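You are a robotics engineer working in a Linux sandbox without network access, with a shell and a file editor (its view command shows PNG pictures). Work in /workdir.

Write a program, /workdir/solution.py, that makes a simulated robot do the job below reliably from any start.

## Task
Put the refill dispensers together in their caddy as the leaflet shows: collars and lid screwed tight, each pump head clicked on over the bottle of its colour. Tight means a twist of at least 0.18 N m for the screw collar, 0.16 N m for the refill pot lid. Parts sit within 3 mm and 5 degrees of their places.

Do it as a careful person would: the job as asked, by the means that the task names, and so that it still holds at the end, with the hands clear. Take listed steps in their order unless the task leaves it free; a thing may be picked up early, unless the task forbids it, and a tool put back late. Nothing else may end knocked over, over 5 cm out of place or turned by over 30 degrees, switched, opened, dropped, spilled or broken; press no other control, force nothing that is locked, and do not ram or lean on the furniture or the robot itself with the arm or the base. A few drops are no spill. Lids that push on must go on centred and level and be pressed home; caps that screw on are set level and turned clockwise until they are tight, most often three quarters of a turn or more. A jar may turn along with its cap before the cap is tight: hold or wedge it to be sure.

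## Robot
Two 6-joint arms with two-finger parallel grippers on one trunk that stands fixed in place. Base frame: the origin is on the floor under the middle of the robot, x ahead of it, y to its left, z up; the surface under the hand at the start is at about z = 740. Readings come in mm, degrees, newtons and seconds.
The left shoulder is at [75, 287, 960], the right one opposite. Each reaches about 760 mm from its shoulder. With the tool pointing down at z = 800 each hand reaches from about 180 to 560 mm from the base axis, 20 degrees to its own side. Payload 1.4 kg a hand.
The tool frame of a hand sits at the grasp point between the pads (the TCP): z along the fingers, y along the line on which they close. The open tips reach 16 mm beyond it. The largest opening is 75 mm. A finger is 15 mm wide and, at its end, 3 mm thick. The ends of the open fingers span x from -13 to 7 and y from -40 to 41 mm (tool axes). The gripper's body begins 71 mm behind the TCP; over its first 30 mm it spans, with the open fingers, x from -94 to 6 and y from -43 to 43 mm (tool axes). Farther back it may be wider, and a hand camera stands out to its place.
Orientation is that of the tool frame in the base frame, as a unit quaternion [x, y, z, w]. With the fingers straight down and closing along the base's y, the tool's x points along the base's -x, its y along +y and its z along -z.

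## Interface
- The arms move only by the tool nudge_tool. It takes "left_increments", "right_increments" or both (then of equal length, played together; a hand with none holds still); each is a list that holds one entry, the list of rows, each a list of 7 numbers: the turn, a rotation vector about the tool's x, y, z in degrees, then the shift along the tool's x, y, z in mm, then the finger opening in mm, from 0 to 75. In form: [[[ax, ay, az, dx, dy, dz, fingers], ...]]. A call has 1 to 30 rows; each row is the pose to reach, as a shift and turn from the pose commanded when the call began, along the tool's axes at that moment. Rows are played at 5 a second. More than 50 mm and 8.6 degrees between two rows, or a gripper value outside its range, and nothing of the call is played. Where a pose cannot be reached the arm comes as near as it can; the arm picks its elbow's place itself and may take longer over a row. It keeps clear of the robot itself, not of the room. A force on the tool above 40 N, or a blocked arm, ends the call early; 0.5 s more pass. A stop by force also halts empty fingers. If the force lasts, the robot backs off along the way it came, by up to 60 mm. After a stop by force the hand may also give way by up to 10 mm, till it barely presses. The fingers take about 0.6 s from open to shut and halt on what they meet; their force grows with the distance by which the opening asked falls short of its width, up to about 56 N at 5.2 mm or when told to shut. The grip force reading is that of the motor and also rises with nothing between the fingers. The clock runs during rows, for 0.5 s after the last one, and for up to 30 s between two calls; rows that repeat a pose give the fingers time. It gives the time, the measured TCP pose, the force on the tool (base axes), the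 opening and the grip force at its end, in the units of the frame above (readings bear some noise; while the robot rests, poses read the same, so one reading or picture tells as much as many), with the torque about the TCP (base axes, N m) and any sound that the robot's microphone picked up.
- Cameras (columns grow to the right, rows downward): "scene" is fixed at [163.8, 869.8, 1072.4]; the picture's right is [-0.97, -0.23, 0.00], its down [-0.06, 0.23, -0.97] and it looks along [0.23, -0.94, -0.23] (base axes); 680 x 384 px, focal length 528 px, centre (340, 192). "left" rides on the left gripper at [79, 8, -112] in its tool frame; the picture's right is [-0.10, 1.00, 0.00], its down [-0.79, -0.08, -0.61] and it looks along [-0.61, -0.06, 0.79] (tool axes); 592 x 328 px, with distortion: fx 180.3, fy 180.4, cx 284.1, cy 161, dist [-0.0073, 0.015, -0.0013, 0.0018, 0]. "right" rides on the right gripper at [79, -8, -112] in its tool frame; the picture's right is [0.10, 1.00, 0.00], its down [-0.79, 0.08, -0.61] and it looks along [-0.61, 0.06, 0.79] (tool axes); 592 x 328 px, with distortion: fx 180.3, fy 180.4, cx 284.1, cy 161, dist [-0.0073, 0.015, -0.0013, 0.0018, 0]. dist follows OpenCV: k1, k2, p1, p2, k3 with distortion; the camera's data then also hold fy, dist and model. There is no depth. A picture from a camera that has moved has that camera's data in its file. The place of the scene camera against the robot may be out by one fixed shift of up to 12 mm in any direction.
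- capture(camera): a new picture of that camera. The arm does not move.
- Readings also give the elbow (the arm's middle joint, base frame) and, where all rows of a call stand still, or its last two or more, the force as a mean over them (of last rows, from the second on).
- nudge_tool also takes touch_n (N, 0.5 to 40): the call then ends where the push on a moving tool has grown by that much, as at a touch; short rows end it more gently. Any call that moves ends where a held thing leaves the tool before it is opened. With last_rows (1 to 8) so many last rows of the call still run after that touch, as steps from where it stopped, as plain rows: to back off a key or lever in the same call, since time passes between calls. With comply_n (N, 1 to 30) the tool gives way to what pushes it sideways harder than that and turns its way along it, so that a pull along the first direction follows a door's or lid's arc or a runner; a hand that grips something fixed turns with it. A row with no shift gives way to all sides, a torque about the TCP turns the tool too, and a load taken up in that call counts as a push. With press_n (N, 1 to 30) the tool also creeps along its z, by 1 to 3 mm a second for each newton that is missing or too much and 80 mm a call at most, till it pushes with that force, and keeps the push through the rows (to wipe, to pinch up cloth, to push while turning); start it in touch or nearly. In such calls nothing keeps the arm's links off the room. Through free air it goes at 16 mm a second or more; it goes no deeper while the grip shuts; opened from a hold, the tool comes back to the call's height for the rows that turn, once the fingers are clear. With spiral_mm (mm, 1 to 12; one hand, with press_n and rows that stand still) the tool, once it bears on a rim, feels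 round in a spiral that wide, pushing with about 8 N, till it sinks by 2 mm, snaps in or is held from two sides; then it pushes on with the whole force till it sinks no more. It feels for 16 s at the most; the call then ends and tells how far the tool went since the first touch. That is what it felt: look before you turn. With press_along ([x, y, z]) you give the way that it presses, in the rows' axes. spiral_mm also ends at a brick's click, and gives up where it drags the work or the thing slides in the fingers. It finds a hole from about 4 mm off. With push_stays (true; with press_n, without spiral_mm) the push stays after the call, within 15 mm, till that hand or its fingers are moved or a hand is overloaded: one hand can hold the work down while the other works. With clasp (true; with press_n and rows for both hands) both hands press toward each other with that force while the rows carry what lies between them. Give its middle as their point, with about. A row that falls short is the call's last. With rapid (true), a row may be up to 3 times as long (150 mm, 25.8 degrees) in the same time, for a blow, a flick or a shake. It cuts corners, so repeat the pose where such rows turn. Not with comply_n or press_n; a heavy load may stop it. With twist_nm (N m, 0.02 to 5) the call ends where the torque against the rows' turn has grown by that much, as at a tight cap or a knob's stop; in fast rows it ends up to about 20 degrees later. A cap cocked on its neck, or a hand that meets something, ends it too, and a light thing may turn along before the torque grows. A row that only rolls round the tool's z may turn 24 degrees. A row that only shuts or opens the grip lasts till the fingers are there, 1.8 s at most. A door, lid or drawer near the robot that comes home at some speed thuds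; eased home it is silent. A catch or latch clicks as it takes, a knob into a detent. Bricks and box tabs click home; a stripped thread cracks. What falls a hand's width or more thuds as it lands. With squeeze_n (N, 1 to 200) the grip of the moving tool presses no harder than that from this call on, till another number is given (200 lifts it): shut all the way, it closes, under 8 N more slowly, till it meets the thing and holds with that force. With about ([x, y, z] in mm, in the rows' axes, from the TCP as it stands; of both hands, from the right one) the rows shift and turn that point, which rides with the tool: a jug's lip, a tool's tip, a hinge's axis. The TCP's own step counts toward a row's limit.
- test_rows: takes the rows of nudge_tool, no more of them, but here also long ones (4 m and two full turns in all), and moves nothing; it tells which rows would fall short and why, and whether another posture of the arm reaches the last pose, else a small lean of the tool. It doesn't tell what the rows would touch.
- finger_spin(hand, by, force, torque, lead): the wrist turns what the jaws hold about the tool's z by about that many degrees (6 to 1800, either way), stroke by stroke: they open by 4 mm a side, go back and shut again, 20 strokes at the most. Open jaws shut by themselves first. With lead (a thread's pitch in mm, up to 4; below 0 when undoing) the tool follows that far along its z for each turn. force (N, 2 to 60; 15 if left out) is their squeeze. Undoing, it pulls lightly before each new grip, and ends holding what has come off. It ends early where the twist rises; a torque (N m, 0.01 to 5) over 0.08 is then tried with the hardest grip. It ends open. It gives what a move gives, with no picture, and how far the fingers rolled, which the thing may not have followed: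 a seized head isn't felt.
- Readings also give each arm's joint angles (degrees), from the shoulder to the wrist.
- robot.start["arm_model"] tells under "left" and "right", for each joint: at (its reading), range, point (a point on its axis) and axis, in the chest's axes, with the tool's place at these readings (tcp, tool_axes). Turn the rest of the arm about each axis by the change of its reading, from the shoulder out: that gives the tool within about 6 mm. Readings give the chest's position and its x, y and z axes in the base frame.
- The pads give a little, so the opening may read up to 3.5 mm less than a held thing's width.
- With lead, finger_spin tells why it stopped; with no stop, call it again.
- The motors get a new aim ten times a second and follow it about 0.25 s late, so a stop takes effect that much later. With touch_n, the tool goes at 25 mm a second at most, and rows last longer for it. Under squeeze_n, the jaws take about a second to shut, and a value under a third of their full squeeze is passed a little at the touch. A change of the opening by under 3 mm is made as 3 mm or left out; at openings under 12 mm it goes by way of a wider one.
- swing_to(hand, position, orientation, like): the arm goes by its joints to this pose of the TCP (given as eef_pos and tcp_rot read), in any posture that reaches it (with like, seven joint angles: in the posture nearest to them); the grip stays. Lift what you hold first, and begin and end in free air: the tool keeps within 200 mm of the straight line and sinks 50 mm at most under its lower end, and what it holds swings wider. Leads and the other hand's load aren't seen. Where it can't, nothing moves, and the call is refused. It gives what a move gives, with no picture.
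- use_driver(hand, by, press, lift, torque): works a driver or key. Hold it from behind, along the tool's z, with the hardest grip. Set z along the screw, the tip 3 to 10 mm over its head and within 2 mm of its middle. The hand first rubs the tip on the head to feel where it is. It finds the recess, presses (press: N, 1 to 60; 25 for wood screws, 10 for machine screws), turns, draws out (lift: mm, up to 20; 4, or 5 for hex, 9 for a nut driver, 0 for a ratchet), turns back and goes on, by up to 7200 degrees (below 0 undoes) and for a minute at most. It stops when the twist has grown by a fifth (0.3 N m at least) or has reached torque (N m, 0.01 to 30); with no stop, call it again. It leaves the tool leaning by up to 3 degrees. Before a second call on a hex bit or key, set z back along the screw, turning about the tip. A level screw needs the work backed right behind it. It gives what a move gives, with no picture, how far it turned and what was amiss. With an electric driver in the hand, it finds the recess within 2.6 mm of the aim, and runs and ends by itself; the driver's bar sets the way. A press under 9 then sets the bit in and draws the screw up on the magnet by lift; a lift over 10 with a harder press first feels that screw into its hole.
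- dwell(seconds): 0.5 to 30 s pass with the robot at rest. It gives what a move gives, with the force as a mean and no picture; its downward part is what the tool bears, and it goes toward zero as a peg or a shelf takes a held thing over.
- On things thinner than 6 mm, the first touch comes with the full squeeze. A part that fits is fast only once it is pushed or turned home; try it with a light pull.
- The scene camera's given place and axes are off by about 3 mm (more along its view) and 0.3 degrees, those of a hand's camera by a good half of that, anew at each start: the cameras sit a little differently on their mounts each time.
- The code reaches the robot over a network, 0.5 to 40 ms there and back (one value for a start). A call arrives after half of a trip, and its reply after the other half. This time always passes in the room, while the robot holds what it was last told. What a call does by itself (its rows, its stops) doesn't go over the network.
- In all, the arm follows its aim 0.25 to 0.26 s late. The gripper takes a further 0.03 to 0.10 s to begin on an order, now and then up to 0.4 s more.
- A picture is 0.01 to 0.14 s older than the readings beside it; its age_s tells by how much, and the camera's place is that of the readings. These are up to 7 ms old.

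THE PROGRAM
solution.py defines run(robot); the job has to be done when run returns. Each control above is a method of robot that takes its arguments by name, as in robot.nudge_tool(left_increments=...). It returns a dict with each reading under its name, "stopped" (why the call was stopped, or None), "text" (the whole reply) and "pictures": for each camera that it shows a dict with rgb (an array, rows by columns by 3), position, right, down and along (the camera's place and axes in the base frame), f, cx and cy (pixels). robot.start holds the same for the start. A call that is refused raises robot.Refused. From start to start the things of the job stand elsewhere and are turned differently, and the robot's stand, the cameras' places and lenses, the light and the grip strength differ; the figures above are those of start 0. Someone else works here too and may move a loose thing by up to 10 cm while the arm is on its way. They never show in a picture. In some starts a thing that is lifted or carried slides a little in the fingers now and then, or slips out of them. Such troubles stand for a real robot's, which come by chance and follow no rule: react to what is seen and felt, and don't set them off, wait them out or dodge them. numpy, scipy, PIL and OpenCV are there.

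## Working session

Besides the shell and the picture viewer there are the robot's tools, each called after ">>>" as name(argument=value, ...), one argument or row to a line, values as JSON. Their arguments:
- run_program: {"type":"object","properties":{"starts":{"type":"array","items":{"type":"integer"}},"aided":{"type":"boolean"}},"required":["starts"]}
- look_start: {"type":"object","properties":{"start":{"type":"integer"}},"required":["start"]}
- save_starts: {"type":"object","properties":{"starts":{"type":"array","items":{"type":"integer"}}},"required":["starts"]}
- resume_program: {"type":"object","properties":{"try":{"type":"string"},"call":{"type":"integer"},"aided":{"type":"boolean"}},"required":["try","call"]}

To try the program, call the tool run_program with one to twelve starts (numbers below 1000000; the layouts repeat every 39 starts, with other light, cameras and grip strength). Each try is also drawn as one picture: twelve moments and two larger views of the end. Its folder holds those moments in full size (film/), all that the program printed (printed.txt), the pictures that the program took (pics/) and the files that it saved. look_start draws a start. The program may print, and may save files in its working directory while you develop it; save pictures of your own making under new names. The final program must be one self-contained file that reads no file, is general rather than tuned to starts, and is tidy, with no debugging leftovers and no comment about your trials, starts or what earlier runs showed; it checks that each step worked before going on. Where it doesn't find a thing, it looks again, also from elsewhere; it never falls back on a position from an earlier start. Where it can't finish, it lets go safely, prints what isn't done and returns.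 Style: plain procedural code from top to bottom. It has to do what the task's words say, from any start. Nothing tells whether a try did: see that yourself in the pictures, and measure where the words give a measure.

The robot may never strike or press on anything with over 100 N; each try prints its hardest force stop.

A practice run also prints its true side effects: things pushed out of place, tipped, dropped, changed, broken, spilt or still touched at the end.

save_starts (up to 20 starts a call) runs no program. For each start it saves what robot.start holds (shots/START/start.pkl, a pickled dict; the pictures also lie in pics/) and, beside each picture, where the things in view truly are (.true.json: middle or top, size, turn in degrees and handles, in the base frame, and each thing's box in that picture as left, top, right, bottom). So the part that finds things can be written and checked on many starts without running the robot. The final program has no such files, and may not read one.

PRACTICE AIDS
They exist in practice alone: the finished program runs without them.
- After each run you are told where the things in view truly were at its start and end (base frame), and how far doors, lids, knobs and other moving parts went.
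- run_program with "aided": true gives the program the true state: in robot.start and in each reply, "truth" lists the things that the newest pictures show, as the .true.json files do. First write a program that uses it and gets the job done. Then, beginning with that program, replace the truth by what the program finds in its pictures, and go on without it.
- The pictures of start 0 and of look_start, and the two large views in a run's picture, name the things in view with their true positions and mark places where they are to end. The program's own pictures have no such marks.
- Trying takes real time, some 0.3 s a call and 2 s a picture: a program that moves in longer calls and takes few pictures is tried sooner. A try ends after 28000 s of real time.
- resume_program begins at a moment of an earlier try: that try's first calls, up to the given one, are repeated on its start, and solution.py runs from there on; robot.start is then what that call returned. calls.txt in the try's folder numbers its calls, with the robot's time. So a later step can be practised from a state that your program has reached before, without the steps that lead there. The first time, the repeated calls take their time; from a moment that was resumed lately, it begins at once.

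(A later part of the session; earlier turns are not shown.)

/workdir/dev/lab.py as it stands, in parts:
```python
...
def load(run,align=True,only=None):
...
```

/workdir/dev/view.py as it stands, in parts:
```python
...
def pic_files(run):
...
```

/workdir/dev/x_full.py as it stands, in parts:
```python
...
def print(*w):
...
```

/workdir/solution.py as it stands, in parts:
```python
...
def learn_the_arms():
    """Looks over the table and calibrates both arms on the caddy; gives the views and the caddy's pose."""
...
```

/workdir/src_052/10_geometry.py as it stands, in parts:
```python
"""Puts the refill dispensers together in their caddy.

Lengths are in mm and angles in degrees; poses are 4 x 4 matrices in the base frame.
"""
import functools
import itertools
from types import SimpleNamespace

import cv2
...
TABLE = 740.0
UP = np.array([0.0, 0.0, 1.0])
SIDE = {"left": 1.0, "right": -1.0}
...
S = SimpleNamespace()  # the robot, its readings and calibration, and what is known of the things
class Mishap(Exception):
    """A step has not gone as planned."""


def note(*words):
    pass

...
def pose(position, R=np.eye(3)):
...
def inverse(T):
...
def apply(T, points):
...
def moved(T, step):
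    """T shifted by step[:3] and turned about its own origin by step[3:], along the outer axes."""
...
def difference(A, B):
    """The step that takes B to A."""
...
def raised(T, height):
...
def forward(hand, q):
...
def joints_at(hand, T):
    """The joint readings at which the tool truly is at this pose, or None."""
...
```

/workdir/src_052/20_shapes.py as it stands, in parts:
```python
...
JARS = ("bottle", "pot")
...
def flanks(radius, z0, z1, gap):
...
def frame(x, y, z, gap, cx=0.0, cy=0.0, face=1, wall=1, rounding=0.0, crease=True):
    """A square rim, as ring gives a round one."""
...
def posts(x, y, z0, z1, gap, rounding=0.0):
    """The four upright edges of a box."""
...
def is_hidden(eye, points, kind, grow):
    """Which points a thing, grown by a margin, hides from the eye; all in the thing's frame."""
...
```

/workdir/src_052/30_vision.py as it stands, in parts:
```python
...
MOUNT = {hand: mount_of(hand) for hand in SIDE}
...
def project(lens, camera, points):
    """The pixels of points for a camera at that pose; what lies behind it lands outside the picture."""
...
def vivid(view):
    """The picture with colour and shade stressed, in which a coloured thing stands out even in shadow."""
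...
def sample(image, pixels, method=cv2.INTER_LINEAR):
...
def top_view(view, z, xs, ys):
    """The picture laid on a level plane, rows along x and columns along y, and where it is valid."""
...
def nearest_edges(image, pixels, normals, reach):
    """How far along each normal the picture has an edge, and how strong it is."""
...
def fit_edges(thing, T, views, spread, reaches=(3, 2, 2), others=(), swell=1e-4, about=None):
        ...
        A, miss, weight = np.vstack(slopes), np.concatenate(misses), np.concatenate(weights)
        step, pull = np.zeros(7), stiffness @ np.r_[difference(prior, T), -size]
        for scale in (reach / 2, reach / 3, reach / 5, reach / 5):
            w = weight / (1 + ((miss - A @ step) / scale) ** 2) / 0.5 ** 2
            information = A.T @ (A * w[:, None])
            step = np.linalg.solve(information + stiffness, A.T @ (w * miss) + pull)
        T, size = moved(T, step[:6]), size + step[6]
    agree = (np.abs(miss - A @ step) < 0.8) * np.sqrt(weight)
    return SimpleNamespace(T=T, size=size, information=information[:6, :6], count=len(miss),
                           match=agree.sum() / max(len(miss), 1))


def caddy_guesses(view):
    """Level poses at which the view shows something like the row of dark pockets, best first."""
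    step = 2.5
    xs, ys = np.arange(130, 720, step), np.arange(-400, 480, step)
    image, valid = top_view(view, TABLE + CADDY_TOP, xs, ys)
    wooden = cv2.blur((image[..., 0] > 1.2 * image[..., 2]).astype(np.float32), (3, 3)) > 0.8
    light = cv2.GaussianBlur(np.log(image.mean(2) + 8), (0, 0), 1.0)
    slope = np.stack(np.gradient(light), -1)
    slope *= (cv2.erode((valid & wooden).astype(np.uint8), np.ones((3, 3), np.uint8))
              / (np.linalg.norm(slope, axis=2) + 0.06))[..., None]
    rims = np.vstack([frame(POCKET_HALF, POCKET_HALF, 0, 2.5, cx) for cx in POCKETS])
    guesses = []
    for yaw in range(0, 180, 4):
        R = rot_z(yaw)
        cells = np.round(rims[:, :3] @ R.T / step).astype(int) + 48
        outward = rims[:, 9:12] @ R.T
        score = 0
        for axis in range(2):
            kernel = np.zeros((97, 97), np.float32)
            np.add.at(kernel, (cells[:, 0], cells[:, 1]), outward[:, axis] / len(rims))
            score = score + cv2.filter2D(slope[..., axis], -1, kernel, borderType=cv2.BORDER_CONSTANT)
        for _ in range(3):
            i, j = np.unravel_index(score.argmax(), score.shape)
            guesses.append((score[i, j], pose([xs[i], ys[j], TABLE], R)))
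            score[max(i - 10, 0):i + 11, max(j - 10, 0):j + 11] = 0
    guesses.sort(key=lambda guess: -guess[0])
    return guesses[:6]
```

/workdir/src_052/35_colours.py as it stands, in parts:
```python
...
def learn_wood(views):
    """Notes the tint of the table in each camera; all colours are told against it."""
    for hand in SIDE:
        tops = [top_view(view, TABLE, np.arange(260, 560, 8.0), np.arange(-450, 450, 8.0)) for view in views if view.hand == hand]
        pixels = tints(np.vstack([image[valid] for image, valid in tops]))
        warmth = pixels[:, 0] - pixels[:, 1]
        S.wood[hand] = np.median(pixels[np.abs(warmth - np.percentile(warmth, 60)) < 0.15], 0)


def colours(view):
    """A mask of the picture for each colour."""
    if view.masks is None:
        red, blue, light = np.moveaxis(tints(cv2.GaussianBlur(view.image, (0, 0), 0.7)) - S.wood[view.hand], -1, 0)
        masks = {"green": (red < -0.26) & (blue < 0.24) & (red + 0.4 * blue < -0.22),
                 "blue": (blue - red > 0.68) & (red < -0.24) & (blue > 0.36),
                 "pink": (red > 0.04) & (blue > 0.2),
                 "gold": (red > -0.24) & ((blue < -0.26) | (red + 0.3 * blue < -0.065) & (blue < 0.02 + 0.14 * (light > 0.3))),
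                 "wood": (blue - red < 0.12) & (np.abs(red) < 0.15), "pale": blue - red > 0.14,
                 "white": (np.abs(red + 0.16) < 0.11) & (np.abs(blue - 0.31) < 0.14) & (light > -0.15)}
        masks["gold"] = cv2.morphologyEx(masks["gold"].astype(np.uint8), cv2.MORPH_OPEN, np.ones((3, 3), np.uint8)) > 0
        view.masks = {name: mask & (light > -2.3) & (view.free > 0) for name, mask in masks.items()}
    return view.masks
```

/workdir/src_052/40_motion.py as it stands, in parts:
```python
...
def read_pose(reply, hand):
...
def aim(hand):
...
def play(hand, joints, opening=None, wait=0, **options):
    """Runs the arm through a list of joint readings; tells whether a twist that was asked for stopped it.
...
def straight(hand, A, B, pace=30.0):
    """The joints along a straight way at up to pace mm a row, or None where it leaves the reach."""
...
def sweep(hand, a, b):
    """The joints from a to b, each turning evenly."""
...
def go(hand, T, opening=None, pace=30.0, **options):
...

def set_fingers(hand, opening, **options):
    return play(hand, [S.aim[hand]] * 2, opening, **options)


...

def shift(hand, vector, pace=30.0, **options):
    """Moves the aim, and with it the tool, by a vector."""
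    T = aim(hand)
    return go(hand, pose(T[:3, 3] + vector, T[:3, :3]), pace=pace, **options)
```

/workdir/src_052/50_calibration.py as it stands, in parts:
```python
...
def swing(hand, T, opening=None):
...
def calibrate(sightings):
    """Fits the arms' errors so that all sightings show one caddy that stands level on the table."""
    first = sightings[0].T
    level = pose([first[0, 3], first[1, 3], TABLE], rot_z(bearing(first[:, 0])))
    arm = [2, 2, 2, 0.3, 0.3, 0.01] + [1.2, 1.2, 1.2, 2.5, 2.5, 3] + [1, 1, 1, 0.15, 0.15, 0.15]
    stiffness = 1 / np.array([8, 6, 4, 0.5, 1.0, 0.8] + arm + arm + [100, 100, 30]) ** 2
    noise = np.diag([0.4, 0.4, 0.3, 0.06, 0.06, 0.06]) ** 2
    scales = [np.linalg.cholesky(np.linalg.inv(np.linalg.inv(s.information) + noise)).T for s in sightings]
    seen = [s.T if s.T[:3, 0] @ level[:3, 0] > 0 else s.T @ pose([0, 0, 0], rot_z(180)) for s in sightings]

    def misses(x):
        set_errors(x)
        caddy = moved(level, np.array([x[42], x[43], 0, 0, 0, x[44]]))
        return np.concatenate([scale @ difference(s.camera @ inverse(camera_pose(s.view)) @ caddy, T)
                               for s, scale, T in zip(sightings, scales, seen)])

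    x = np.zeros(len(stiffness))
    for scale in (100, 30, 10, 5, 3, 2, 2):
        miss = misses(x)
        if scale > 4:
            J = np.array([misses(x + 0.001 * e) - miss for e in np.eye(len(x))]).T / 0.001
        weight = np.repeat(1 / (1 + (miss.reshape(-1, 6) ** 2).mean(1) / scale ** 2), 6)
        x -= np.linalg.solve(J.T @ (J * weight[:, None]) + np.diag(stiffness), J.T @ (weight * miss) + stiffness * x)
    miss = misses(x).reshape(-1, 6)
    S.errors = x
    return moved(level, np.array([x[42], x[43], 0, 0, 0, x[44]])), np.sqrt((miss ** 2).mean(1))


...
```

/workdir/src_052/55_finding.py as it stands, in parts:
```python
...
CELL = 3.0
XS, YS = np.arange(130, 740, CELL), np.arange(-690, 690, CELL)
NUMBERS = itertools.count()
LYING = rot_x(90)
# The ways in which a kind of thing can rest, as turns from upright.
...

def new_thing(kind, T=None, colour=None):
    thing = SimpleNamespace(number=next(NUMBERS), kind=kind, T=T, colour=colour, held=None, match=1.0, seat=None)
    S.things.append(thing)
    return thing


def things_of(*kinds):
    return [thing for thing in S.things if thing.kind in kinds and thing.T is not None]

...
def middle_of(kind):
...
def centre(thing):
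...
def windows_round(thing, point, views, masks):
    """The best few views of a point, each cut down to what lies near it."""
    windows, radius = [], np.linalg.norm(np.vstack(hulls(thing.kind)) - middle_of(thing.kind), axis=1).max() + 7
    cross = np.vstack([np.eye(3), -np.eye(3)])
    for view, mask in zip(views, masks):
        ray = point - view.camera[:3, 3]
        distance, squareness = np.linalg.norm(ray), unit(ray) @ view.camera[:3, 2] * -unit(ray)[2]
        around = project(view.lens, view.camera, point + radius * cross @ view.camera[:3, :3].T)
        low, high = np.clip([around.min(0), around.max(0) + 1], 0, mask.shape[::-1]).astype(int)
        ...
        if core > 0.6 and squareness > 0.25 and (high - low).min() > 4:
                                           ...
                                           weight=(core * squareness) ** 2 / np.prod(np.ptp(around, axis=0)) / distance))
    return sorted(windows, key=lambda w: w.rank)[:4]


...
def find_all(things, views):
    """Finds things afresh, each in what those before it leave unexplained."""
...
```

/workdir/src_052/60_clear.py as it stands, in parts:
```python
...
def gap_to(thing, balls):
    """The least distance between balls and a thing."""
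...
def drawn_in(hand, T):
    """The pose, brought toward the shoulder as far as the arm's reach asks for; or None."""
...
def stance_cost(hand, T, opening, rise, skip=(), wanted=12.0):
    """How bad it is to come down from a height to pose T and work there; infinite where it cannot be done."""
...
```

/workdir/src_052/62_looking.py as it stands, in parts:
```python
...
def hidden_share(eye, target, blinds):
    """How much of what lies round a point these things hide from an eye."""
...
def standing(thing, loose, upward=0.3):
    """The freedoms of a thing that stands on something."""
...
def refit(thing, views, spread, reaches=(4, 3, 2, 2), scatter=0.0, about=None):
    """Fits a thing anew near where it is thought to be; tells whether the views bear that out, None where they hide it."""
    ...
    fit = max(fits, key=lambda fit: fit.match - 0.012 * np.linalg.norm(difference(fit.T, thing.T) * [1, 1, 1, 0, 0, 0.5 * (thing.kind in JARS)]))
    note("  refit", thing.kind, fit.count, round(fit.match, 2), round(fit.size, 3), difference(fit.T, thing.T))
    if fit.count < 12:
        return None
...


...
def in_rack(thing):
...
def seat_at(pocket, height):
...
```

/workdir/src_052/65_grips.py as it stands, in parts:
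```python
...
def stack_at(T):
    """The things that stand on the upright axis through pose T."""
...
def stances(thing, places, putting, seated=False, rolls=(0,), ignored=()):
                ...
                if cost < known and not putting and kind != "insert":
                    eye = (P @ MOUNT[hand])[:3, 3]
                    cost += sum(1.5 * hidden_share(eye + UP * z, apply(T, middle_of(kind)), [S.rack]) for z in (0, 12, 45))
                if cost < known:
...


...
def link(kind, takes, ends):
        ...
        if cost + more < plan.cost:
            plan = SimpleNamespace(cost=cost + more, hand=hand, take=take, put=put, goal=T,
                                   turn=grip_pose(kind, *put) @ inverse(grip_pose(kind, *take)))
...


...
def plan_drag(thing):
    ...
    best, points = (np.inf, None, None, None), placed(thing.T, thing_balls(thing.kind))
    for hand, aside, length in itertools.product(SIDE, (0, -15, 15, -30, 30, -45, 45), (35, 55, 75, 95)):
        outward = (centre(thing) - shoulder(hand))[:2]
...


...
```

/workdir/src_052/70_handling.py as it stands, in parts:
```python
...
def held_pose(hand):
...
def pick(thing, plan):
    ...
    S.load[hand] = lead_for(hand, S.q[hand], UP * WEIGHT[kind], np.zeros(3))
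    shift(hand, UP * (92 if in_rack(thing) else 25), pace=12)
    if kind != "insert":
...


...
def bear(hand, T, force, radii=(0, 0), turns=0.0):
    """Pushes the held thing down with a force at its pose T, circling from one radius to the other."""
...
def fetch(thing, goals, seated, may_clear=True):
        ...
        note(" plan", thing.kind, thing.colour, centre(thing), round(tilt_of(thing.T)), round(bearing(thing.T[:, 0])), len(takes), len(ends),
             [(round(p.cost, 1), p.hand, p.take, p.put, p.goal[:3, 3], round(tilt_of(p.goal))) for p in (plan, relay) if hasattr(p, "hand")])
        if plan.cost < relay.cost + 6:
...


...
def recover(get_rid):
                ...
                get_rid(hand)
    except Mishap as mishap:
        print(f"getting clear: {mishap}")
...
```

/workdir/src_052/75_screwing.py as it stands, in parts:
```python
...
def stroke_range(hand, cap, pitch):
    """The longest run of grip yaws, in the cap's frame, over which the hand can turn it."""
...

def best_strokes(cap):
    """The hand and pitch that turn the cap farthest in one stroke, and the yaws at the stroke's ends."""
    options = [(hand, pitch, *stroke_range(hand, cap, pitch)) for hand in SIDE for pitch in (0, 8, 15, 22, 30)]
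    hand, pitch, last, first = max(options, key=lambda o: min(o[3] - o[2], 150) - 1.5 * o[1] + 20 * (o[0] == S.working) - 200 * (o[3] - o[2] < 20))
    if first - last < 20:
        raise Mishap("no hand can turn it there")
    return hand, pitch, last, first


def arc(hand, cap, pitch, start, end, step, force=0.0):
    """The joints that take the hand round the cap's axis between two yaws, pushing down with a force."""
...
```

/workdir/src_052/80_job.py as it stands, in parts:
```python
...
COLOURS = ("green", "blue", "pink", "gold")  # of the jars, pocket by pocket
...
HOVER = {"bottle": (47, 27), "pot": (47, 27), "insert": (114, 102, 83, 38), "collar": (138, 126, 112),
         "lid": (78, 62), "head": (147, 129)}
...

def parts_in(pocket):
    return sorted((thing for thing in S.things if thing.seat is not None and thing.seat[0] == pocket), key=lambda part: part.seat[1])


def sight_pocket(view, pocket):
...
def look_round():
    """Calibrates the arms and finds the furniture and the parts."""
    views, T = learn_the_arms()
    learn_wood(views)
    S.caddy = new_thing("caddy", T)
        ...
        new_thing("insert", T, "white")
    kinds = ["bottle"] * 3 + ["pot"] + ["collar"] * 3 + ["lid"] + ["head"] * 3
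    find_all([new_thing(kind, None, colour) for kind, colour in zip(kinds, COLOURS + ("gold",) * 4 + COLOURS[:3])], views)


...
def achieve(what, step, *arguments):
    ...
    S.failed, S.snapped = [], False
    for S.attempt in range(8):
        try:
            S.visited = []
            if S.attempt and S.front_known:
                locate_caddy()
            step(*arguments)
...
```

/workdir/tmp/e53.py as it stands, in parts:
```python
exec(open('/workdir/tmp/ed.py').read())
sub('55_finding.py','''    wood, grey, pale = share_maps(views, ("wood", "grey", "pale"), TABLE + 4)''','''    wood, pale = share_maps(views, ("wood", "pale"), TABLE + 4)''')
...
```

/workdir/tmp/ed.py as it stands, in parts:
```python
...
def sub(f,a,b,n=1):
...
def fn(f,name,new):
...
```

```bash
cd /workdir; cp -r src src_052b 2>/dev/null; for f in src/*.py; do awk -v f=$(basename $f) 'length>120 && $0 !~ /note\(/ && $0 !~ /hasattr/ {print f":"FNR": "$0}' $f; done; cat tmp/ed.py
```

```text
20_shapes.py:94:             frame(20, 20, foot, 3, face=-1, rounding=rounding, crease=False), posts(20, 20, foot, shoulder_z, 4, rounding),
20_shapes.py:121:     "insert": np.vstack([flanks(2, 0, 58, 7), flanks(6.5, 62, 80, 3), flanks(5.9, 82, 97, 2.5), flanks(2.9, 97, 108.8, 2.5),
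20_shapes.py:127: SWELL = {"bottle": 0.015, "pot": 0.015, "lid": 0.02, "collar": 0.03, "head": 0.04, "insert": 0.02, "caddy": 0.002, "rack": 0.002}
30_vision.py:141:                 offset, strength = nearest_edges(vivid(view) if thing.kind == "head" else view.image, pixels, normals, reach)
30_vision.py:142:                 nudged = [apply(moved(T, 0.01 * e), points) for e in np.eye(6)] + [apply(T, points + 0.01 * (points - middle))]
35_colours.py:12:         tops = [top_view(view, TABLE, np.arange(260, 560, 8.0), np.arange(-450, 450, 8.0)) for view in views if view.hand == hand]
35_colours.py:25:                  "gold": (red > -0.24) & ((blue < -0.26) | (red + 0.3 * blue < -0.065) & (blue < 0.02 + 0.14 * (light > 0.3))),
40_motion.py:15:         q = q + np.linalg.solve(weighted @ J + np.eye(6), weighted @ difference(read_pose(reply, hand), forward(hand, q)))
40_motion.py:54:     call("swing_to", hand=hand, position=T[:3, 3].tolist(), orientation=Rotation.from_matrix(T[:3, :3]).as_quat().tolist(),
40_motion.py:70:         rows = [[*rot_vector(D[:3, :3]).tolist(), *D[:3, 3].tolist(), fingers] for D, fingers in zip(steps, openings[first:])]
40_motion.py:166:     """Creeps till a point that rides with the tool lies where pose T puts it, asking less with each try; gives the miss."""
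50_calibration.py:44:     fits = [best] + [fit_edges(caddy, best.T @ pose([shift, 0, 0]), [view], spread, (4, 3, 2, 2)) for shift in (-62, 62)]
55_finding.py:12: UPRIGHT = {"bottle": 0.15, "pot": 0.2, "lid": 0.08, "collar": 0.08, "head": 0.04, "insert": 0.0}  # how much likelier that is
55_finding.py:57:         total += sample(layers, project(view.lens, view.camera, grid)) * (steepness ** 3 * (steepness > 0.25))[..., None]
55_finding.py:70:             score = score + cv2.filter2D(image, -1, (weight * inside).astype(np.float32), borderType=cv2.BORDER_CONSTANT)
55_finding.py:129:     """How well a thing at pose T matches a patch of its colour in the windows, from 0 to 1; each may be a little off."""
55_finding.py:156:             colour = cv2.morphologyEx(np.pad(colour, gap), cv2.MORPH_CLOSE, np.ones((gap, gap), np.uint8))[gap:-gap, gap:-gap] & mask[cut]
55_finding.py:158:             windows.append(SimpleNamespace(view=view, corner=low, open=mask[cut], padded=np.pad(colour, 3).astype(np.float32),
55_finding.py:159:                                            margin=np.ones((int(1000 / distance) * 2 + 3,) * 2, np.uint8), rank=distance / (core ** 2 * squareness),
55_finding.py:161:                                            weight=(core * squareness) ** 2 / np.prod(np.ptp(around, axis=0)) / distance))
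55_finding.py:187:         spots = [np.array([XS[i], YS[j], TABLE + 4 + middle_of(thing.kind)[2]]) for i, j in sorted(peaks, key=lambda p: -score[tuple(p)])]
55_finding.py:206:     lights = [[sample(view.image, project(view.lens, view.camera, top + radius * circle)).sum(1) for radius in (1.5, 6)] for view in views]
55_finding.py:228:         for yaw in (0,) if thing.kind in ("collar", "lid", "head") else (0, 180) if abs(T[2, 2]) < 0.5 else range(-45, 45, 15):
60_clear.py:5:     """Balls that make up the hand and fill the gap between its fingers, as rows of centre and radius in the tool frame."""
60_clear.py:105:         up, down = (None, None) if a is None or b is None else (straight(hand, start, a, 25), straight(hand, b, goal, 20))
60_clear.py:135:     failures = sum(np.linalg.norm((T - failed)[:2, 3]) < 12 and np.abs(T - failed)[:3, :3].max() < 0.2 for failed in S.failed)
62_looking.py:6:     return np.any([is_hidden(apply(inverse(b.T), eye), apply(inverse(b.T), points), b.kind, 3) for b in blinds], 0).mean()
62_looking.py:14:     for hand, yaw, pitch, lean, extra in itertools.product(hands, (0, -35, 35, -70, 70), (12, 25, 0, 38, 50), (19, 7), (0, 35, 70)):
62_looking.py:19:         cost += 12 * (1 + ray @ direction) if direction is not None else (yaw / 90) ** 2 + ((pitch + lean - 30) / 25) ** 2
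62_looking.py:46:     """Fits a thing anew near where it is thought to be; tells whether the views bear that out, None where they hide it."""
62_looking.py:52:     fit = max(fits, key=lambda fit: fit.match - 0.012 * np.linalg.norm(difference(fit.T, thing.T) * [1, 1, 1, 0, 0, 0.5 * (thing.kind in JARS)]))
62_looking.py:73:     return [thing for thing in S.things if thing.colour and thing.seat is None and thing.held is None and not in_rack(thing)]
62_looking.py:147:         guesses += [T] + [moved(T, np.r_[size * heading(angle), 0, 0, 0]) for size in (9, 18) for angle in range(0, 360, 45)]
65_grips.py:54:         skip = [thing, *ignored] + (stack_at(T) if seated else []) + ([S.rack, S.bay] if kind == "insert" and T[2, 2] > 0.9 else [])
65_grips.py:64:             hands = [hand for hand in SIDE if base < best.get((hand, grip), (np.inf,))[0] and joint_room(joints_at(hand, P)) > 3]
65_grips.py:69:                 cost = base + (2.4 * sink / allowed) ** 2 + stance_cost(hand, raised(P, sink), opening, RISE[kind][putting], skip)
65_grips.py:72:                     cost += sum(1.5 * hidden_share(eye + UP * z, apply(T, middle_of(kind)), [S.rack]) for z in (0, 12, 45))
65_grips.py:86:     return min((other for other in loose if gap_to(other, balls) < 12), key=lambda other: gap_to(other, balls), default=None)
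65_grips.py:114:             cells = cv2.convexHull(np.round((apply(thing.T, points)[:, 1::-1] - [YS[0], XS[0]]) / CELL).astype(np.int32))
65_grips.py:162:     """The best hand, first pose and pull for shut fingertips that lean in from the robot's side over a thing's far edge."""
65_grips.py:170:         base += (max(35 - gap_to(S.bay, way[-len(points):]), 0) / 12) ** 2 + (max(8 - clearance(way, [thing, S.bay]), 0) / 4) ** 2
65_grips.py:175:             T = pose(np.r_[centre(thing)[:2], points[:, 2].max() + 3] + (far + beyond) * heading(course) - 16 * R[:, 2], R)
70_handling.py:23:     return slid if slid.match > max(firm.match + 0.1 - 0.15 * (drift > 1), 0.6) and slid.T[2, 3] < before[2, 3] + 1 else firm
70_handling.py:180:         return [place for yaw in range(0, 360, 45) for place in free_places(thing, rot_z(yaw) @ thing.T[:3, :3], room, 3)]
70_handling.py:187:     """Takes a thing up so that it can be put at one of the goals; where no grip does, it or what hinders is moved first."""
75_screwing.py:29:     hand, pitch, last, first = max(options, key=lambda o: min(o[3] - o[2], 150) - 1.5 * o[1] + 20 * (o[0] == S.working) - 200 * (o[3] - o[2] < 20))
80_job.py:17:     return sorted((thing for thing in S.things if thing.seat is not None and thing.seat[0] == pocket), key=lambda part: part.seat[1])
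80_job.py:26:         if (part.kind in JARS or part.kind in ("lid", "collar") and not seen) and refit(part, [view], standing(part, 1)):
80_job.py:44:         high = drawn_in(hand, seat_at(pocket, max(HOVER[thing.kind][0], max(tops, default=0) + 10)) @ turn @ inverse(thing.held))
80_job.py:74:         bear(hand, pose([*held_pose(hand)[:2, 3], base[2, 3] + max(height - 6, rest)], base[:3, :3]), force - 0.5, (1, 1), 1)
80_job.py:191:     loose = [thing for thing in S.things if thing.kind == kind and colour in (None, thing.colour) and thing.seat is None]
80_job.py:204:     find_all([new_thing(kind, None, colour) for kind, colour in zip(kinds, COLOURS + ("gold",) * 4 + COLOURS[:3])], views)
80_job.py:215:     """Tries a step till it has worked, getting clear and going about it differently after each mishap; tells whether it has."""
80_job.py:236:     steps = [(f"the {COLOURS[pocket]} {kind} into its pocket", set_in, kind, COLOURS[pocket], pocket) for kind, pocket in jars]
80_job.py:239:     steps += [(f"the {COLOURS[pocket]} head on its bottle", click_on, "head", COLOURS[pocket], pocket) for pocket in range(3)]
import re
def sub(f,a,b,n=1):
    p='/workdir/src/'+f; s=open(p).read()
    assert s.count(a)>=1,(f,a[:60]); assert n!=1 or s.count(a)==1,(f,'many',a[:60]); open(p,'w').write(s.replace(a,b))
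def fn(f,name,new):
    p='/workdir/src/'+f; s=open(p).read()
    m=re.search(r'^(@functools.*\n)?def '+name+r'\(.*?(?=\n\n\n|\Z)',s,re.S|re.M) if False else re.search(r'^def '+name+r'\(.*?(?=\n\n\n|\n*\Z)',s,re.S|re.M)
    assert m,(f,name); s=s[:m.start()]+new.strip('\n')+s[m.end():]; open(p,'w').write(re.sub(r'\n{4,}','\n\n\n',s))
```

```bash
cd /workdir; cat > tmp/t1.py <<'E'
exec(open('/workdir/tmp/ed.py').read())
sub('10_geometry.py','''"""Puts the refill dispensers together in their caddy.

Lengths''','''"""Puts the refill dispensers together in their caddy.

The hand cameras first look over the table, and both arms are calibrated on the caddy. The caddy is stood where
both hands reach it, and the leaflet's steps follow: jars, inserts, collars, heads, lid. Each part is found from
close by, gripped, measured in the fingers, felt into its place and checked there. A step that goes wrong raises
Mishap; the hands are then cleared and the step is tried in another way.

Lengths''')
sub('20_shapes.py','''rounding=rounding, crease=False), posts(20, 20, foot, shoulder_z, 4, rounding),
''','''rounding=rounding, crease=False),
            posts(20, 20, foot, shoulder_z, 4, rounding),
''')
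sub('20_shapes.py','''flanks(6.5, 62, 80, 3), flanks(5.9, 82, 97, 2.5), flanks(2.9, 97, 108.8, 2.5),
''','''flanks(6.5, 62, 80, 3),
                         flanks(5.9, 82, 97, 2.5), flanks(2.9, 97, 108.8, 2.5),
''')
sub('20_shapes.py','''"insert": 0.02, "caddy": 0.002, "rack": 0.002}''','''"insert": 0.02,
         "caddy": 0.002, "rack": 0.002}''')
sub('30_vision.py','''                offset, strength = nearest_edges(vivid(view) if thing.kind == "head" else view.image, pixels, normals, reach)
                nudged = [apply(moved(T, 0.01 * e), points) for e in np.eye(6)] + [apply(T, points + 0.01 * (points - middle))]
''','''                image = vivid(view) if thing.kind == "head" else view.image
                offset, strength = nearest_edges(image, pixels, normals, reach)
                nudged = [apply(moved(T, 0.01 * e), points) for e in np.eye(6)]
                nudged.append(apply(T, points + 0.01 * (points - middle)))
''')
sub('30_vision.py','''    return SimpleNamespace(T=T, size=size, information=information[:6, :6], count=len(miss),
                           match=agree.sum() / max(len(miss), 1))''','''    return SimpleNamespace(T=T, information=information[:6, :6], count=len(miss), match=agree.sum() / max(len(miss), 1))''')
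sub('62_looking.py',''', round(fit.size, 3)''','')
sub('70_handling.py',''', round(fit.size, 3)''','')
sub('35_colours.py','''    for hand in SIDE:
        tops = [top_view(view, TABLE, np.arange(260, 560, 8.0), np.arange(-450, 450, 8.0)) for view in views if view.hand == hand]
''','''    xs, ys = np.arange(260, 560, 8.0), np.arange(-450, 450, 8.0)
    for hand in SIDE:
        tops = [top_view(view, TABLE, xs, ys) for view in views if view.hand == hand]
''')
sub('35_colours.py','''        masks = {"green"''','''        yellowish = (red + 0.3 * blue < -0.065) & (blue < 0.02 + 0.14 * (light > 0.3))
        masks = {"green"''')
sub('35_colours.py','''((blue < -0.26) | (red + 0.3 * blue < -0.065) & (blue < 0.02 + 0.14 * (light > 0.3))),''','''((blue < -0.26) | yellowish),''')
sub('40_motion.py','''        q = q + np.linalg.solve(weighted @ J + np.eye(6), weighted @ difference(read_pose(reply, hand), forward(hand, q)))
''','''        miss = difference(read_pose(reply, hand), forward(hand, q))
        q = q + np.linalg.solve(weighted @ J + np.eye(6), weighted @ miss)
''')
sub('40_motion.py','''position=T[:3, 3].tolist(), orientation=Rotation.from_matrix(T[:3, :3]).as_quat().tolist(),
         like=''','''position=T[:3, 3].tolist(),
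         orientation=Rotation.from_matrix(T[:3, :3]).as_quat().tolist(), like=''')
sub('40_motion.py','''*D[:3, 3].tolist(), fingers] for D, fingers in zip(steps, openings[first:])]''','''*D[:3, 3].tolist(), fingers]
                for D, fingers in zip(steps, openings[first:])]''')
sub('40_motion.py','''"""Creeps till a point that rides with the tool lies where pose T puts it, asking less with each try; gives the miss."""''','''"""Creeps till a point of the tool lies where pose T puts it, asking less with each try; gives the miss."""''')
fn('40_motion.py','go','''def go(hand, T, pace=30.0):
    joints = straight(hand, aim(hand), T, pace)
    if joints is None:
        raise Mishap("a pose is out of reach")
    play(hand, joints + joints[-1:])''')
fn('40_motion.py','set_fingers','''def set_fingers(hand, opening):
    play(hand, [S.aim[hand]] * 2, opening)''')
sub('40_motion.py','''


def shift(hand, vector, pace=30.0, **options):
    """Moves the aim, and with it the tool, by a vector."""
    T = aim(hand)
    return go(hand, pose(T[:3, 3] + vector, T[:3, :3]), pace=pace, **options)
''','\n')
sub('70_handling.py','''shift(hand, UP * (92 if in_rack(thing) else 25), pace=12)''','''go(hand, raised(aim(hand), 92 if in_rack(thing) else 25), pace=12)''')
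fn('50_calibration.py','swing','''def swing(hand, T):
    joints = sweep(hand, S.aim[hand], joints_at(hand, T))
    play(hand, joints + joints[-1:] * 2)''')
sub('50_calibration.py','''(4, 3, 2, 2)) for shift in (-62, 62)]''','''(4, 3, 2, 2))
                     for shift in (-62, 62)]''')
sub('50_calibration.py','''    S.errors = x
''','')
sub('55_finding.py','''UPRIGHT = {"bottle": 0.15, "pot": 0.2, "lid": 0.08, "collar": 0.08, "head": 0.04, "insert": 0.0}  # how much likelier that is''','''# How much likelier it is that it stands upright.
UPRIGHT = {"bottle": 0.15, "pot": 0.2, "lid": 0.08, "collar": 0.08, "head": 0.04, "insert": 0.0}''')
sub('55_finding.py','''NUMBERS = itertools.count()
''','')
fn('55_finding.py','new_thing','''def new_thing(kind, T=None, colour=None):
    """Adds a thing to those that are known; its number keeps it apart from others of its kind.

    held is its pose in the tool that carries it, and seat its pocket and height once it is in the caddy.
    """
    thing = SimpleNamespace(number=len(S.things), kind=kind, T=T, colour=colour, held=None, match=1.0, seat=None)
    S.things.append(thing)
    return thing''')
sub('55_finding.py','''        total += sample(layers, project(view.lens, view.camera, grid)) * (steepness ** 3 * (steepness > 0.25))[..., None]
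''','''        weight = steepness ** 3 * (steepness > 0.25)
        total += sample(layers, project(view.lens, view.camera, grid)) * weight[..., None]
''')
sub('55_finding.py','''            score = score + cv2.filter2D(image, -1, (weight * inside).astype(np.float32), borderType=cv2.BORDER_CONSTANT)
''','''            kernel = (weight * inside).astype(np.float32)
            score = score + cv2.filter2D(image, -1, kernel, borderType=cv2.BORDER_CONSTANT)
''')
sub('55_finding.py','''"""How well a thing at pose T matches a patch of its colour in the windows, from 0 to 1; each may be a little off."""''','''"""How well a thing at pose T matches its colour in the windows, from 0 to 1; each may be a little off."""''')
s=open('/workdir/src/55_finding.py').read()
a=s.index('            colour = cv2.morphologyEx(np.pad(colour, gap)'); b=s.index('    return sorted(windows, key=lambda w: w.rank)')
open('/workdir/src/55_finding.py','w').write(s[:a]+'''            closed = cv2.morphologyEx(np.pad(colour, gap), cv2.MORPH_CLOSE, np.ones((gap, gap), np.uint8))
            colour = closed[gap:-gap, gap:-gap] & mask[cut]
            shifts = np.arange(-3, 4) * distance / view.lens["f"]
            windows.append(SimpleNamespace(
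                view=view, corner=low, open=mask[cut], padded=np.pad(colour, 3).astype(np.float32),
                margin=np.ones((int(1000 / distance) * 2 + 3,) * 2, np.uint8), rank=distance / (core ** 2 * squareness),
                discount=1 - 0.004 * np.add.outer(shifts ** 2, shifts ** 2),
                weight=(core * squareness) ** 2 / np.prod(np.ptp(around, axis=0)) / distance))
'''+s[b:])
sub('55_finding.py','''middle_of(thing.kind)[2]]) for i, j in sorted''','''middle_of(thing.kind)[2]])
                 for i, j in sorted''')
sub('55_finding.py','''.sum(1) for radius in (1.5, 6)] for view in views]''','''.sum(1)
               for radius in (1.5, 6)] for view in views]''')
sub('55_finding.py','''        for yaw in (0,) if thing.kind in ("collar", "lid", "head") else (0, 180) if abs(T[2, 2]) < 0.5 else range(-45, 45, 15):
            best_views = [w.view for w in windows[:3]]
''','''        best_views, yaws = [w.view for w in windows[:3]], (0, 180) if abs(T[2, 2]) < 0.5 else range(-45, 45, 15)
        for yaw in (0,) if thing.kind in ("collar", "lid", "head") else yaws:
''')
sub('60_clear.py','''"""Balls that make up the hand and fill the gap between its fingers, as rows of centre and radius in the tool frame."""''','''"""Balls that make up the hand and fill the gap between its fingers: centre in the tool frame, and radius."""''')
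sub('60_clear.py','''        up, down = (None, None) if a is None or b is None else (straight(hand, start, a, 25), straight(hand, b, goal, 20))
''','''        if a is None or b is None:
            continue
        up, down = straight(hand, start, a, 25), straight(hand, b, goal, 20)
''')
sub('60_clear.py','''[:3, :3].max() < 0.2 for failed in S.failed)''','''[:3, :3].max() < 0.2
                   for failed in S.failed)''')
sub('62_looking.py','''    return np.any([is_hidden(apply(inverse(b.T), eye), apply(inverse(b.T), points), b.kind, 3) for b in blinds], 0).mean()
''','''    hidden = [is_hidden(apply(inverse(blind.T), eye), apply(inverse(blind.T), points), blind.kind, 3) for blind in blinds]
    return np.any(hidden, 0).mean()
'''.replace('blind.','b.').replace('for blind in','for b in'))
sub('62_looking.py','''    for hand, yaw, pitch, lean, extra in itertools.product(hands, (0, -35, 35, -70, 70), (12, 25, 0, 38, 50), (19, 7), (0, 35, 70)):
''','''    choices = itertools.product(hands, (0, -35, 35, -70, 70), (12, 25, 0, 38, 50), (19, 7), (0, 35, 70))
    for hand, yaw, pitch, lean, extra in choices:
''')
sub('62_looking.py','''        cost += 12 * (1 + ray @ direction) if direction is not None else (yaw / 90) ** 2 + ((pitch + lean - 30) / 25) ** 2
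''','''        cost += (yaw / 90) ** 2 + ((pitch + lean - 30) / 25) ** 2 if direction is None else 12 * (1 + ray @ direction)
''')
sub('62_looking.py','''"""Fits a thing anew near where it is thought to be; tells whether the views bear that out, None where they hide it."""''','''"""Fits a thing anew near its known pose; tells whether the views bear that out, None where they hide it."""''')
sub('62_looking.py','''    fit = max(fits, key=lambda fit: fit.match - 0.012 * np.linalg.norm(difference(fit.T, thing.T) * [1, 1, 1, 0, 0, 0.5 * (thing.kind in JARS)]))
''','''    weights = [1, 1, 1, 0, 0, 0.5 * (thing.kind in JARS)]
    fit = max(fits, key=lambda fit: fit.match - 0.012 * np.linalg.norm(difference(fit.T, thing.T) * weights))
''')
sub('62_looking.py','''    return [thing for thing in S.things if thing.colour and''','''    return [thing for thing in S.things
            if thing.colour and''')
sub('62_looking.py','''0, 0, 0]) for size in (9, 18) for''','''0, 0, 0])
                          for size in (9, 18) for''')
sub('65_grips.py','''(stack_at(T) if seated else []) + ([S.rack, S.bay] if kind == "insert" and T[2, 2] > 0.9 else [])''','''(stack_at(T) if seated else [])
        skip += [S.rack, S.bay] if kind == "insert" and T[2, 2] > 0.9 else []''')
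sub('65_grips.py','''            hands = [hand for hand in SIDE if base <''','''            hands = [hand for hand in SIDE
                     if base <''')
sub('65_grips.py','''(2.4 * sink / allowed) ** 2 + stance_cost(''','''(2.4 * sink / allowed) ** 2
                cost += stance_cost(''')
sub('65_grips.py','''                    eye = (P @ MOUNT[hand])[:3, 3]
                    cost += sum(1.5 * hidden_share(eye + UP * z, apply(T, middle_of(kind)), [S.rack])''','''                    eye, middle = (P @ MOUNT[hand])[:3, 3], apply(T, middle_of(kind))
                    cost += sum(1.5 * hidden_share(eye + UP * z, middle, [S.rack])''')
sub('65_grips.py','''    return min((other for other in loose if gap_to(other, balls) < 12), key=lambda other: gap_to(other, balls), default=None)''','''    near = [other for other in loose if gap_to(other, balls) < 12]
    return min(near, key=lambda other: gap_to(other, balls), default=None)''')
sub('65_grips.py','''            cells = cv2.convexHull(np.round((apply(thing.T, points)[:, 1::-1] - [YS[0], XS[0]]) / CELL).astype(np.int32))
            cv2.drawContours(free, [cells], 0''','''            cells = np.round((apply(thing.T, points)[:, 1::-1] - [YS[0], XS[0]]) / CELL).astype(np.int32)
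            cv2.drawContours(free, [cv2.convexHull(cells)], 0''')
sub('65_grips.py','''"""The best hand, first pose and pull for shut fingertips that lean in from the robot's side over a thing's far edge."""''','''"""The best hand, first pose and pull for shut fingertips that lean in over a thing's far edge."""''')
sub('65_grips.py',''' / 12) ** 2 + (max(8 - clearance''',''' / 12) ** 2
        base += (max(8 - clearance''')
sub('65_grips.py','''            T = pose(np.r_[centre(thing)[:2], points[:, 2].max() + 3] + (far + beyond)''','''            T = pose(top + (far + beyond)''')
sub('65_grips.py','''    for hand, aside, length in itertools.product(SIDE''','''    top = np.r_[centre(thing)[:2], points[:, 2].max() + 3]
    for hand, aside, length in itertools.product(SIDE''')
sub('65_grips.py','''take=take, put=put, goal=T,''','''take=take, goal=T,''')
sub('70_handling.py','''p.take, p.put, p.goal''','''p.take, p.goal''')
sub('70_handling.py','''    return slid if slid.match > max(firm.match + 0.1 - 0.15 * (drift > 1), 0.6) and slid.T[2, 3] < before[2, 3] + 1 else firm''','''    has_slid = slid.match > max(firm.match + 0.1 - 0.15 * (drift > 1), 0.6) and slid.T[2, 3] < before[2, 3] + 1
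    return slid if has_slid else firm''')
sub('70_handling.py','''        return [place for yaw in range(0, 360, 45) for place''','''        return [place for yaw in range(0, 360, 45)
                for place''')
sub('70_handling.py','''"""Takes a thing up so that it can be put at one of the goals; where no grip does, it or what hinders is moved first."""''','''"""Takes a thing up so that it can go to one of the goals; where no grip does, it or what hinders is moved first."""''')
fn('75_screwing.py','best_strokes','''def best_strokes(cap):
    """The hand and pitch that turn the cap farthest in one stroke, and the yaws at the stroke's ends."""
    options = []
    for hand, pitch in itertools.product(SIDE, (0, 8, 15, 22, 30)):
        last, first = stroke_range(hand, cap, pitch)
        if first - last >= 20:
            options.append((min(first - last, 150) - 1.5 * pitch + 20 * (hand == S.working), hand, pitch, last, first))
    if not options:
        raise Mishap("no hand can turn it there")
    return max(options, key=lambda option: option[0])[1:]''')
fn('80_job.py','parts_in','''def parts_in(pocket):
    """What sits in a pocket, from the bottom up."""
    parts = [thing for thing in S.things if thing.seat is not None and thing.seat[0] == pocket]
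    return sorted(parts, key=lambda part: part.seat[1])''')
sub('80_job.py','''        if (part.kind in JARS or part.kind in ("lid", "collar") and not seen) and refit(part, [view], standing(part, 1)):
''','''        is_telling = part.kind in JARS or part.kind in ("lid", "collar") and not seen
        if is_telling and refit(part, [view], standing(part, 1)):
''')
sub('80_job.py','''    for _ in range(3):
        high = drawn_in(hand, seat_at(pocket, max(HOVER[thing.kind][0], max(tops, default=0) + 10)) @ turn''','''    height = max(HOVER[thing.kind][0], max(tops, default=0) + 10)
    for _ in range(3):
        high = drawn_in(hand, seat_at(pocket, height) @ turn''')
sub('80_job.py','''        bear(hand, pose([*held_pose(hand)[:2, 3], base[2, 3] + max(height - 6, rest)], base[:3, :3]), force - 0.5, (1, 1), 1)
''','''        lower = pose([*held_pose(hand)[:2, 3], base[2, 3] + max(height - 6, rest)], base[:3, :3])
        bear(hand, lower, force - 0.5, (1, 1), 1)
''')
sub('80_job.py','''    loose = [thing for thing in S.things if thing.kind == kind and''','''    loose = [thing for thing in S.things
             if thing.kind == kind and''')
sub('80_job.py','''    kinds = ["bottle"] * 3 + ["pot"] + ["collar"] * 3 + ["lid"] + ["head"] * 3
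    find_all([new_thing(kind, None, colour) for kind, colour in zip(kinds, COLOURS + ("gold",) * 4 + COLOURS[:3])], views)''','''    parts = [("bottle", colour) for colour in COLOURS[:3]] + [("pot", "gold")] + [("collar", "gold")] * 3
    parts += [("lid", "gold")] + [("head", colour) for colour in COLOURS[:3]]
    find_all([new_thing(kind, None, colour) for kind, colour in parts], views)''')
sub('80_job.py','''"""Tries a step till it has worked, getting clear and going about it differently after each mishap; tells whether it has."""''','''"""Tries a step, getting clear and going about it differently after each mishap; tells whether it has worked."""''')
sub('80_job.py','''COLOURS[pocket], pocket) for kind, pocket in jars]''','''COLOURS[pocket], pocket)
             for kind, pocket in jars]''')
sub('80_job.py','''"head", COLOURS[pocket], pocket) for pocket in range(3)]''','''"head", COLOURS[pocket], pocket)
              for pocket in range(3)]''')
E
python3 tmp/t1.py && python3 dev/final.py; grep -n "NUMBERS\|\.number\|\.put\b" dev/*.py | cut -c1-140
cat > dev/replay.py <<'E'
"""replay.py run [file] : feeds a logged run's replies to a program and compares its calls"""
import sys,pickle,glob,time,numpy as np
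from PIL import Image
sys.path.insert(0,'/workdir/dev')
from view import pic_files
run=sys.argv[1]; ns={}; exec(compile(open(sys.argv[2] if len(sys.argv)>2 else '/workdir/solution.py').read(),'solution.py','exec'),ns)
D=pickle.load(open(f'/workdir/runs/{run}/log.pkl','rb')); files=pic_files(run)
class Off(BaseException): pass
class R:
    start=D['start']; n=0; worst=0
    class Refused(Exception): pass
    def __getattr__(s,name):
        def f(**k):
            if R.n>=len(D['log']): raise Off('beyond the end')
            l=D['log'][R.n]; R.n+=1
            if l['call']!=name or set(k)!=set(l['args']): raise Off(f'{R.n} {name} {l["call"]}')
            for a,v in k.items():
                w=l['args'][a]
                if isinstance(v,str):
                    if v!=w: raise Off(f'{R.n} {a}')
                else:
                    if np.shape(v)!=np.shape(w): raise Off(f'{R.n} {a} shape')
                    d=np.abs(np.array(v,float)-w).max(); R.worst=max(R.worst,d)
                    if d>0.2: raise Off(f'{R.n} {a} {d}')
            if name=='capture': l['pictures'][k['camera']]['rgb']=np.array(Image.open(files[l['n']]).convert('RGB'))
            return l
        return f
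t=time.time()
try: ns['run'](R())
except Off as e: print('DIVERGED',e)
print(run,R.n,'of',len(D['log']),'worst',R.worst,round(time.time()-t),'s')
E
export OMP_NUM_THREADS=1 OPENBLAS_NUM_THREADS=1; (python3 dev/replay.py 052_start95 & python3 dev/replay.py 052_start107; wait)
```

```text
2321 lines
attributes never read {'number'}
long lines 0
dev/dbg.py:14:            LOG.append(dict(call=name,args=k,**{a:({c:{u:v for u,v in p.items() if u!='rgb'} for c,p in b.items()} if a=='pict
dev/dbg.py:26:    global NUMBERS; NUMBERS=itertools.count(1000)
dev/world.py:25:    global NUMBERS; NUMBERS=itertools.count(1000); S.failed=[]; S.visited=[]
dev/world.py:32:        t=[t for t in S.things if t.number==num][0]; t.T,t.held,t.seat=T,held,seat
the green bottle into its pocket: there is no free way
getting clear: there is no place to put it
a collar on the green bottle: it is not where it was
All done.
052_start95 836 of 836 worst 0 81 s
All done.
052_start107 802 of 802 worst 0 88 s
```

```bash
cd /workdir; cat > tmp/t2.py <<'E'
exec(open('/workdir/tmp/ed.py').read())
sub('10_geometry.py','''    """A step has not gone as planned."""
''','''    """A step has not gone as planned."""


TROUBLES = (Mishap, ValueError, TypeError, IndexError, cv2.error)  # the rest come of pictures that make no sense
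''')
sub('70_handling.py','except Mishap as mishap','except TROUBLES as mishap')
sub('80_job.py','''    for S.attempt in range(8):
        try:
            S.visited = []
            if S.attempt and S.front_known:
''','''    for attempt in range(8):
        S.attempt, S.visited = attempt, []
        try:
            if attempt and S.front_known:
''')
sub('80_job.py','except Mishap as mishap','except TROUBLES as mishap')
sub('80_job.py','''    views, T = learn_the_arms()
''','''    S.things = []
    views, T = learn_the_arms()
''')
E
python3 tmp/t2.py; cat >> dev/x_full.py <<'E'
TROUBLES=(Mishap,)
_set_errors=set_errors
def set_errors(x):
    S.errors=x; _set_errors(x)
E
python3 dev/final.py; cp -r src src_054; cp solution.py final_054.py
md5sum solution.py
```

```text
2325 lines
attributes never read {'number'}
long lines 0
bd8685721f311abb422d2cf2f4f4e92b  solution.py
```

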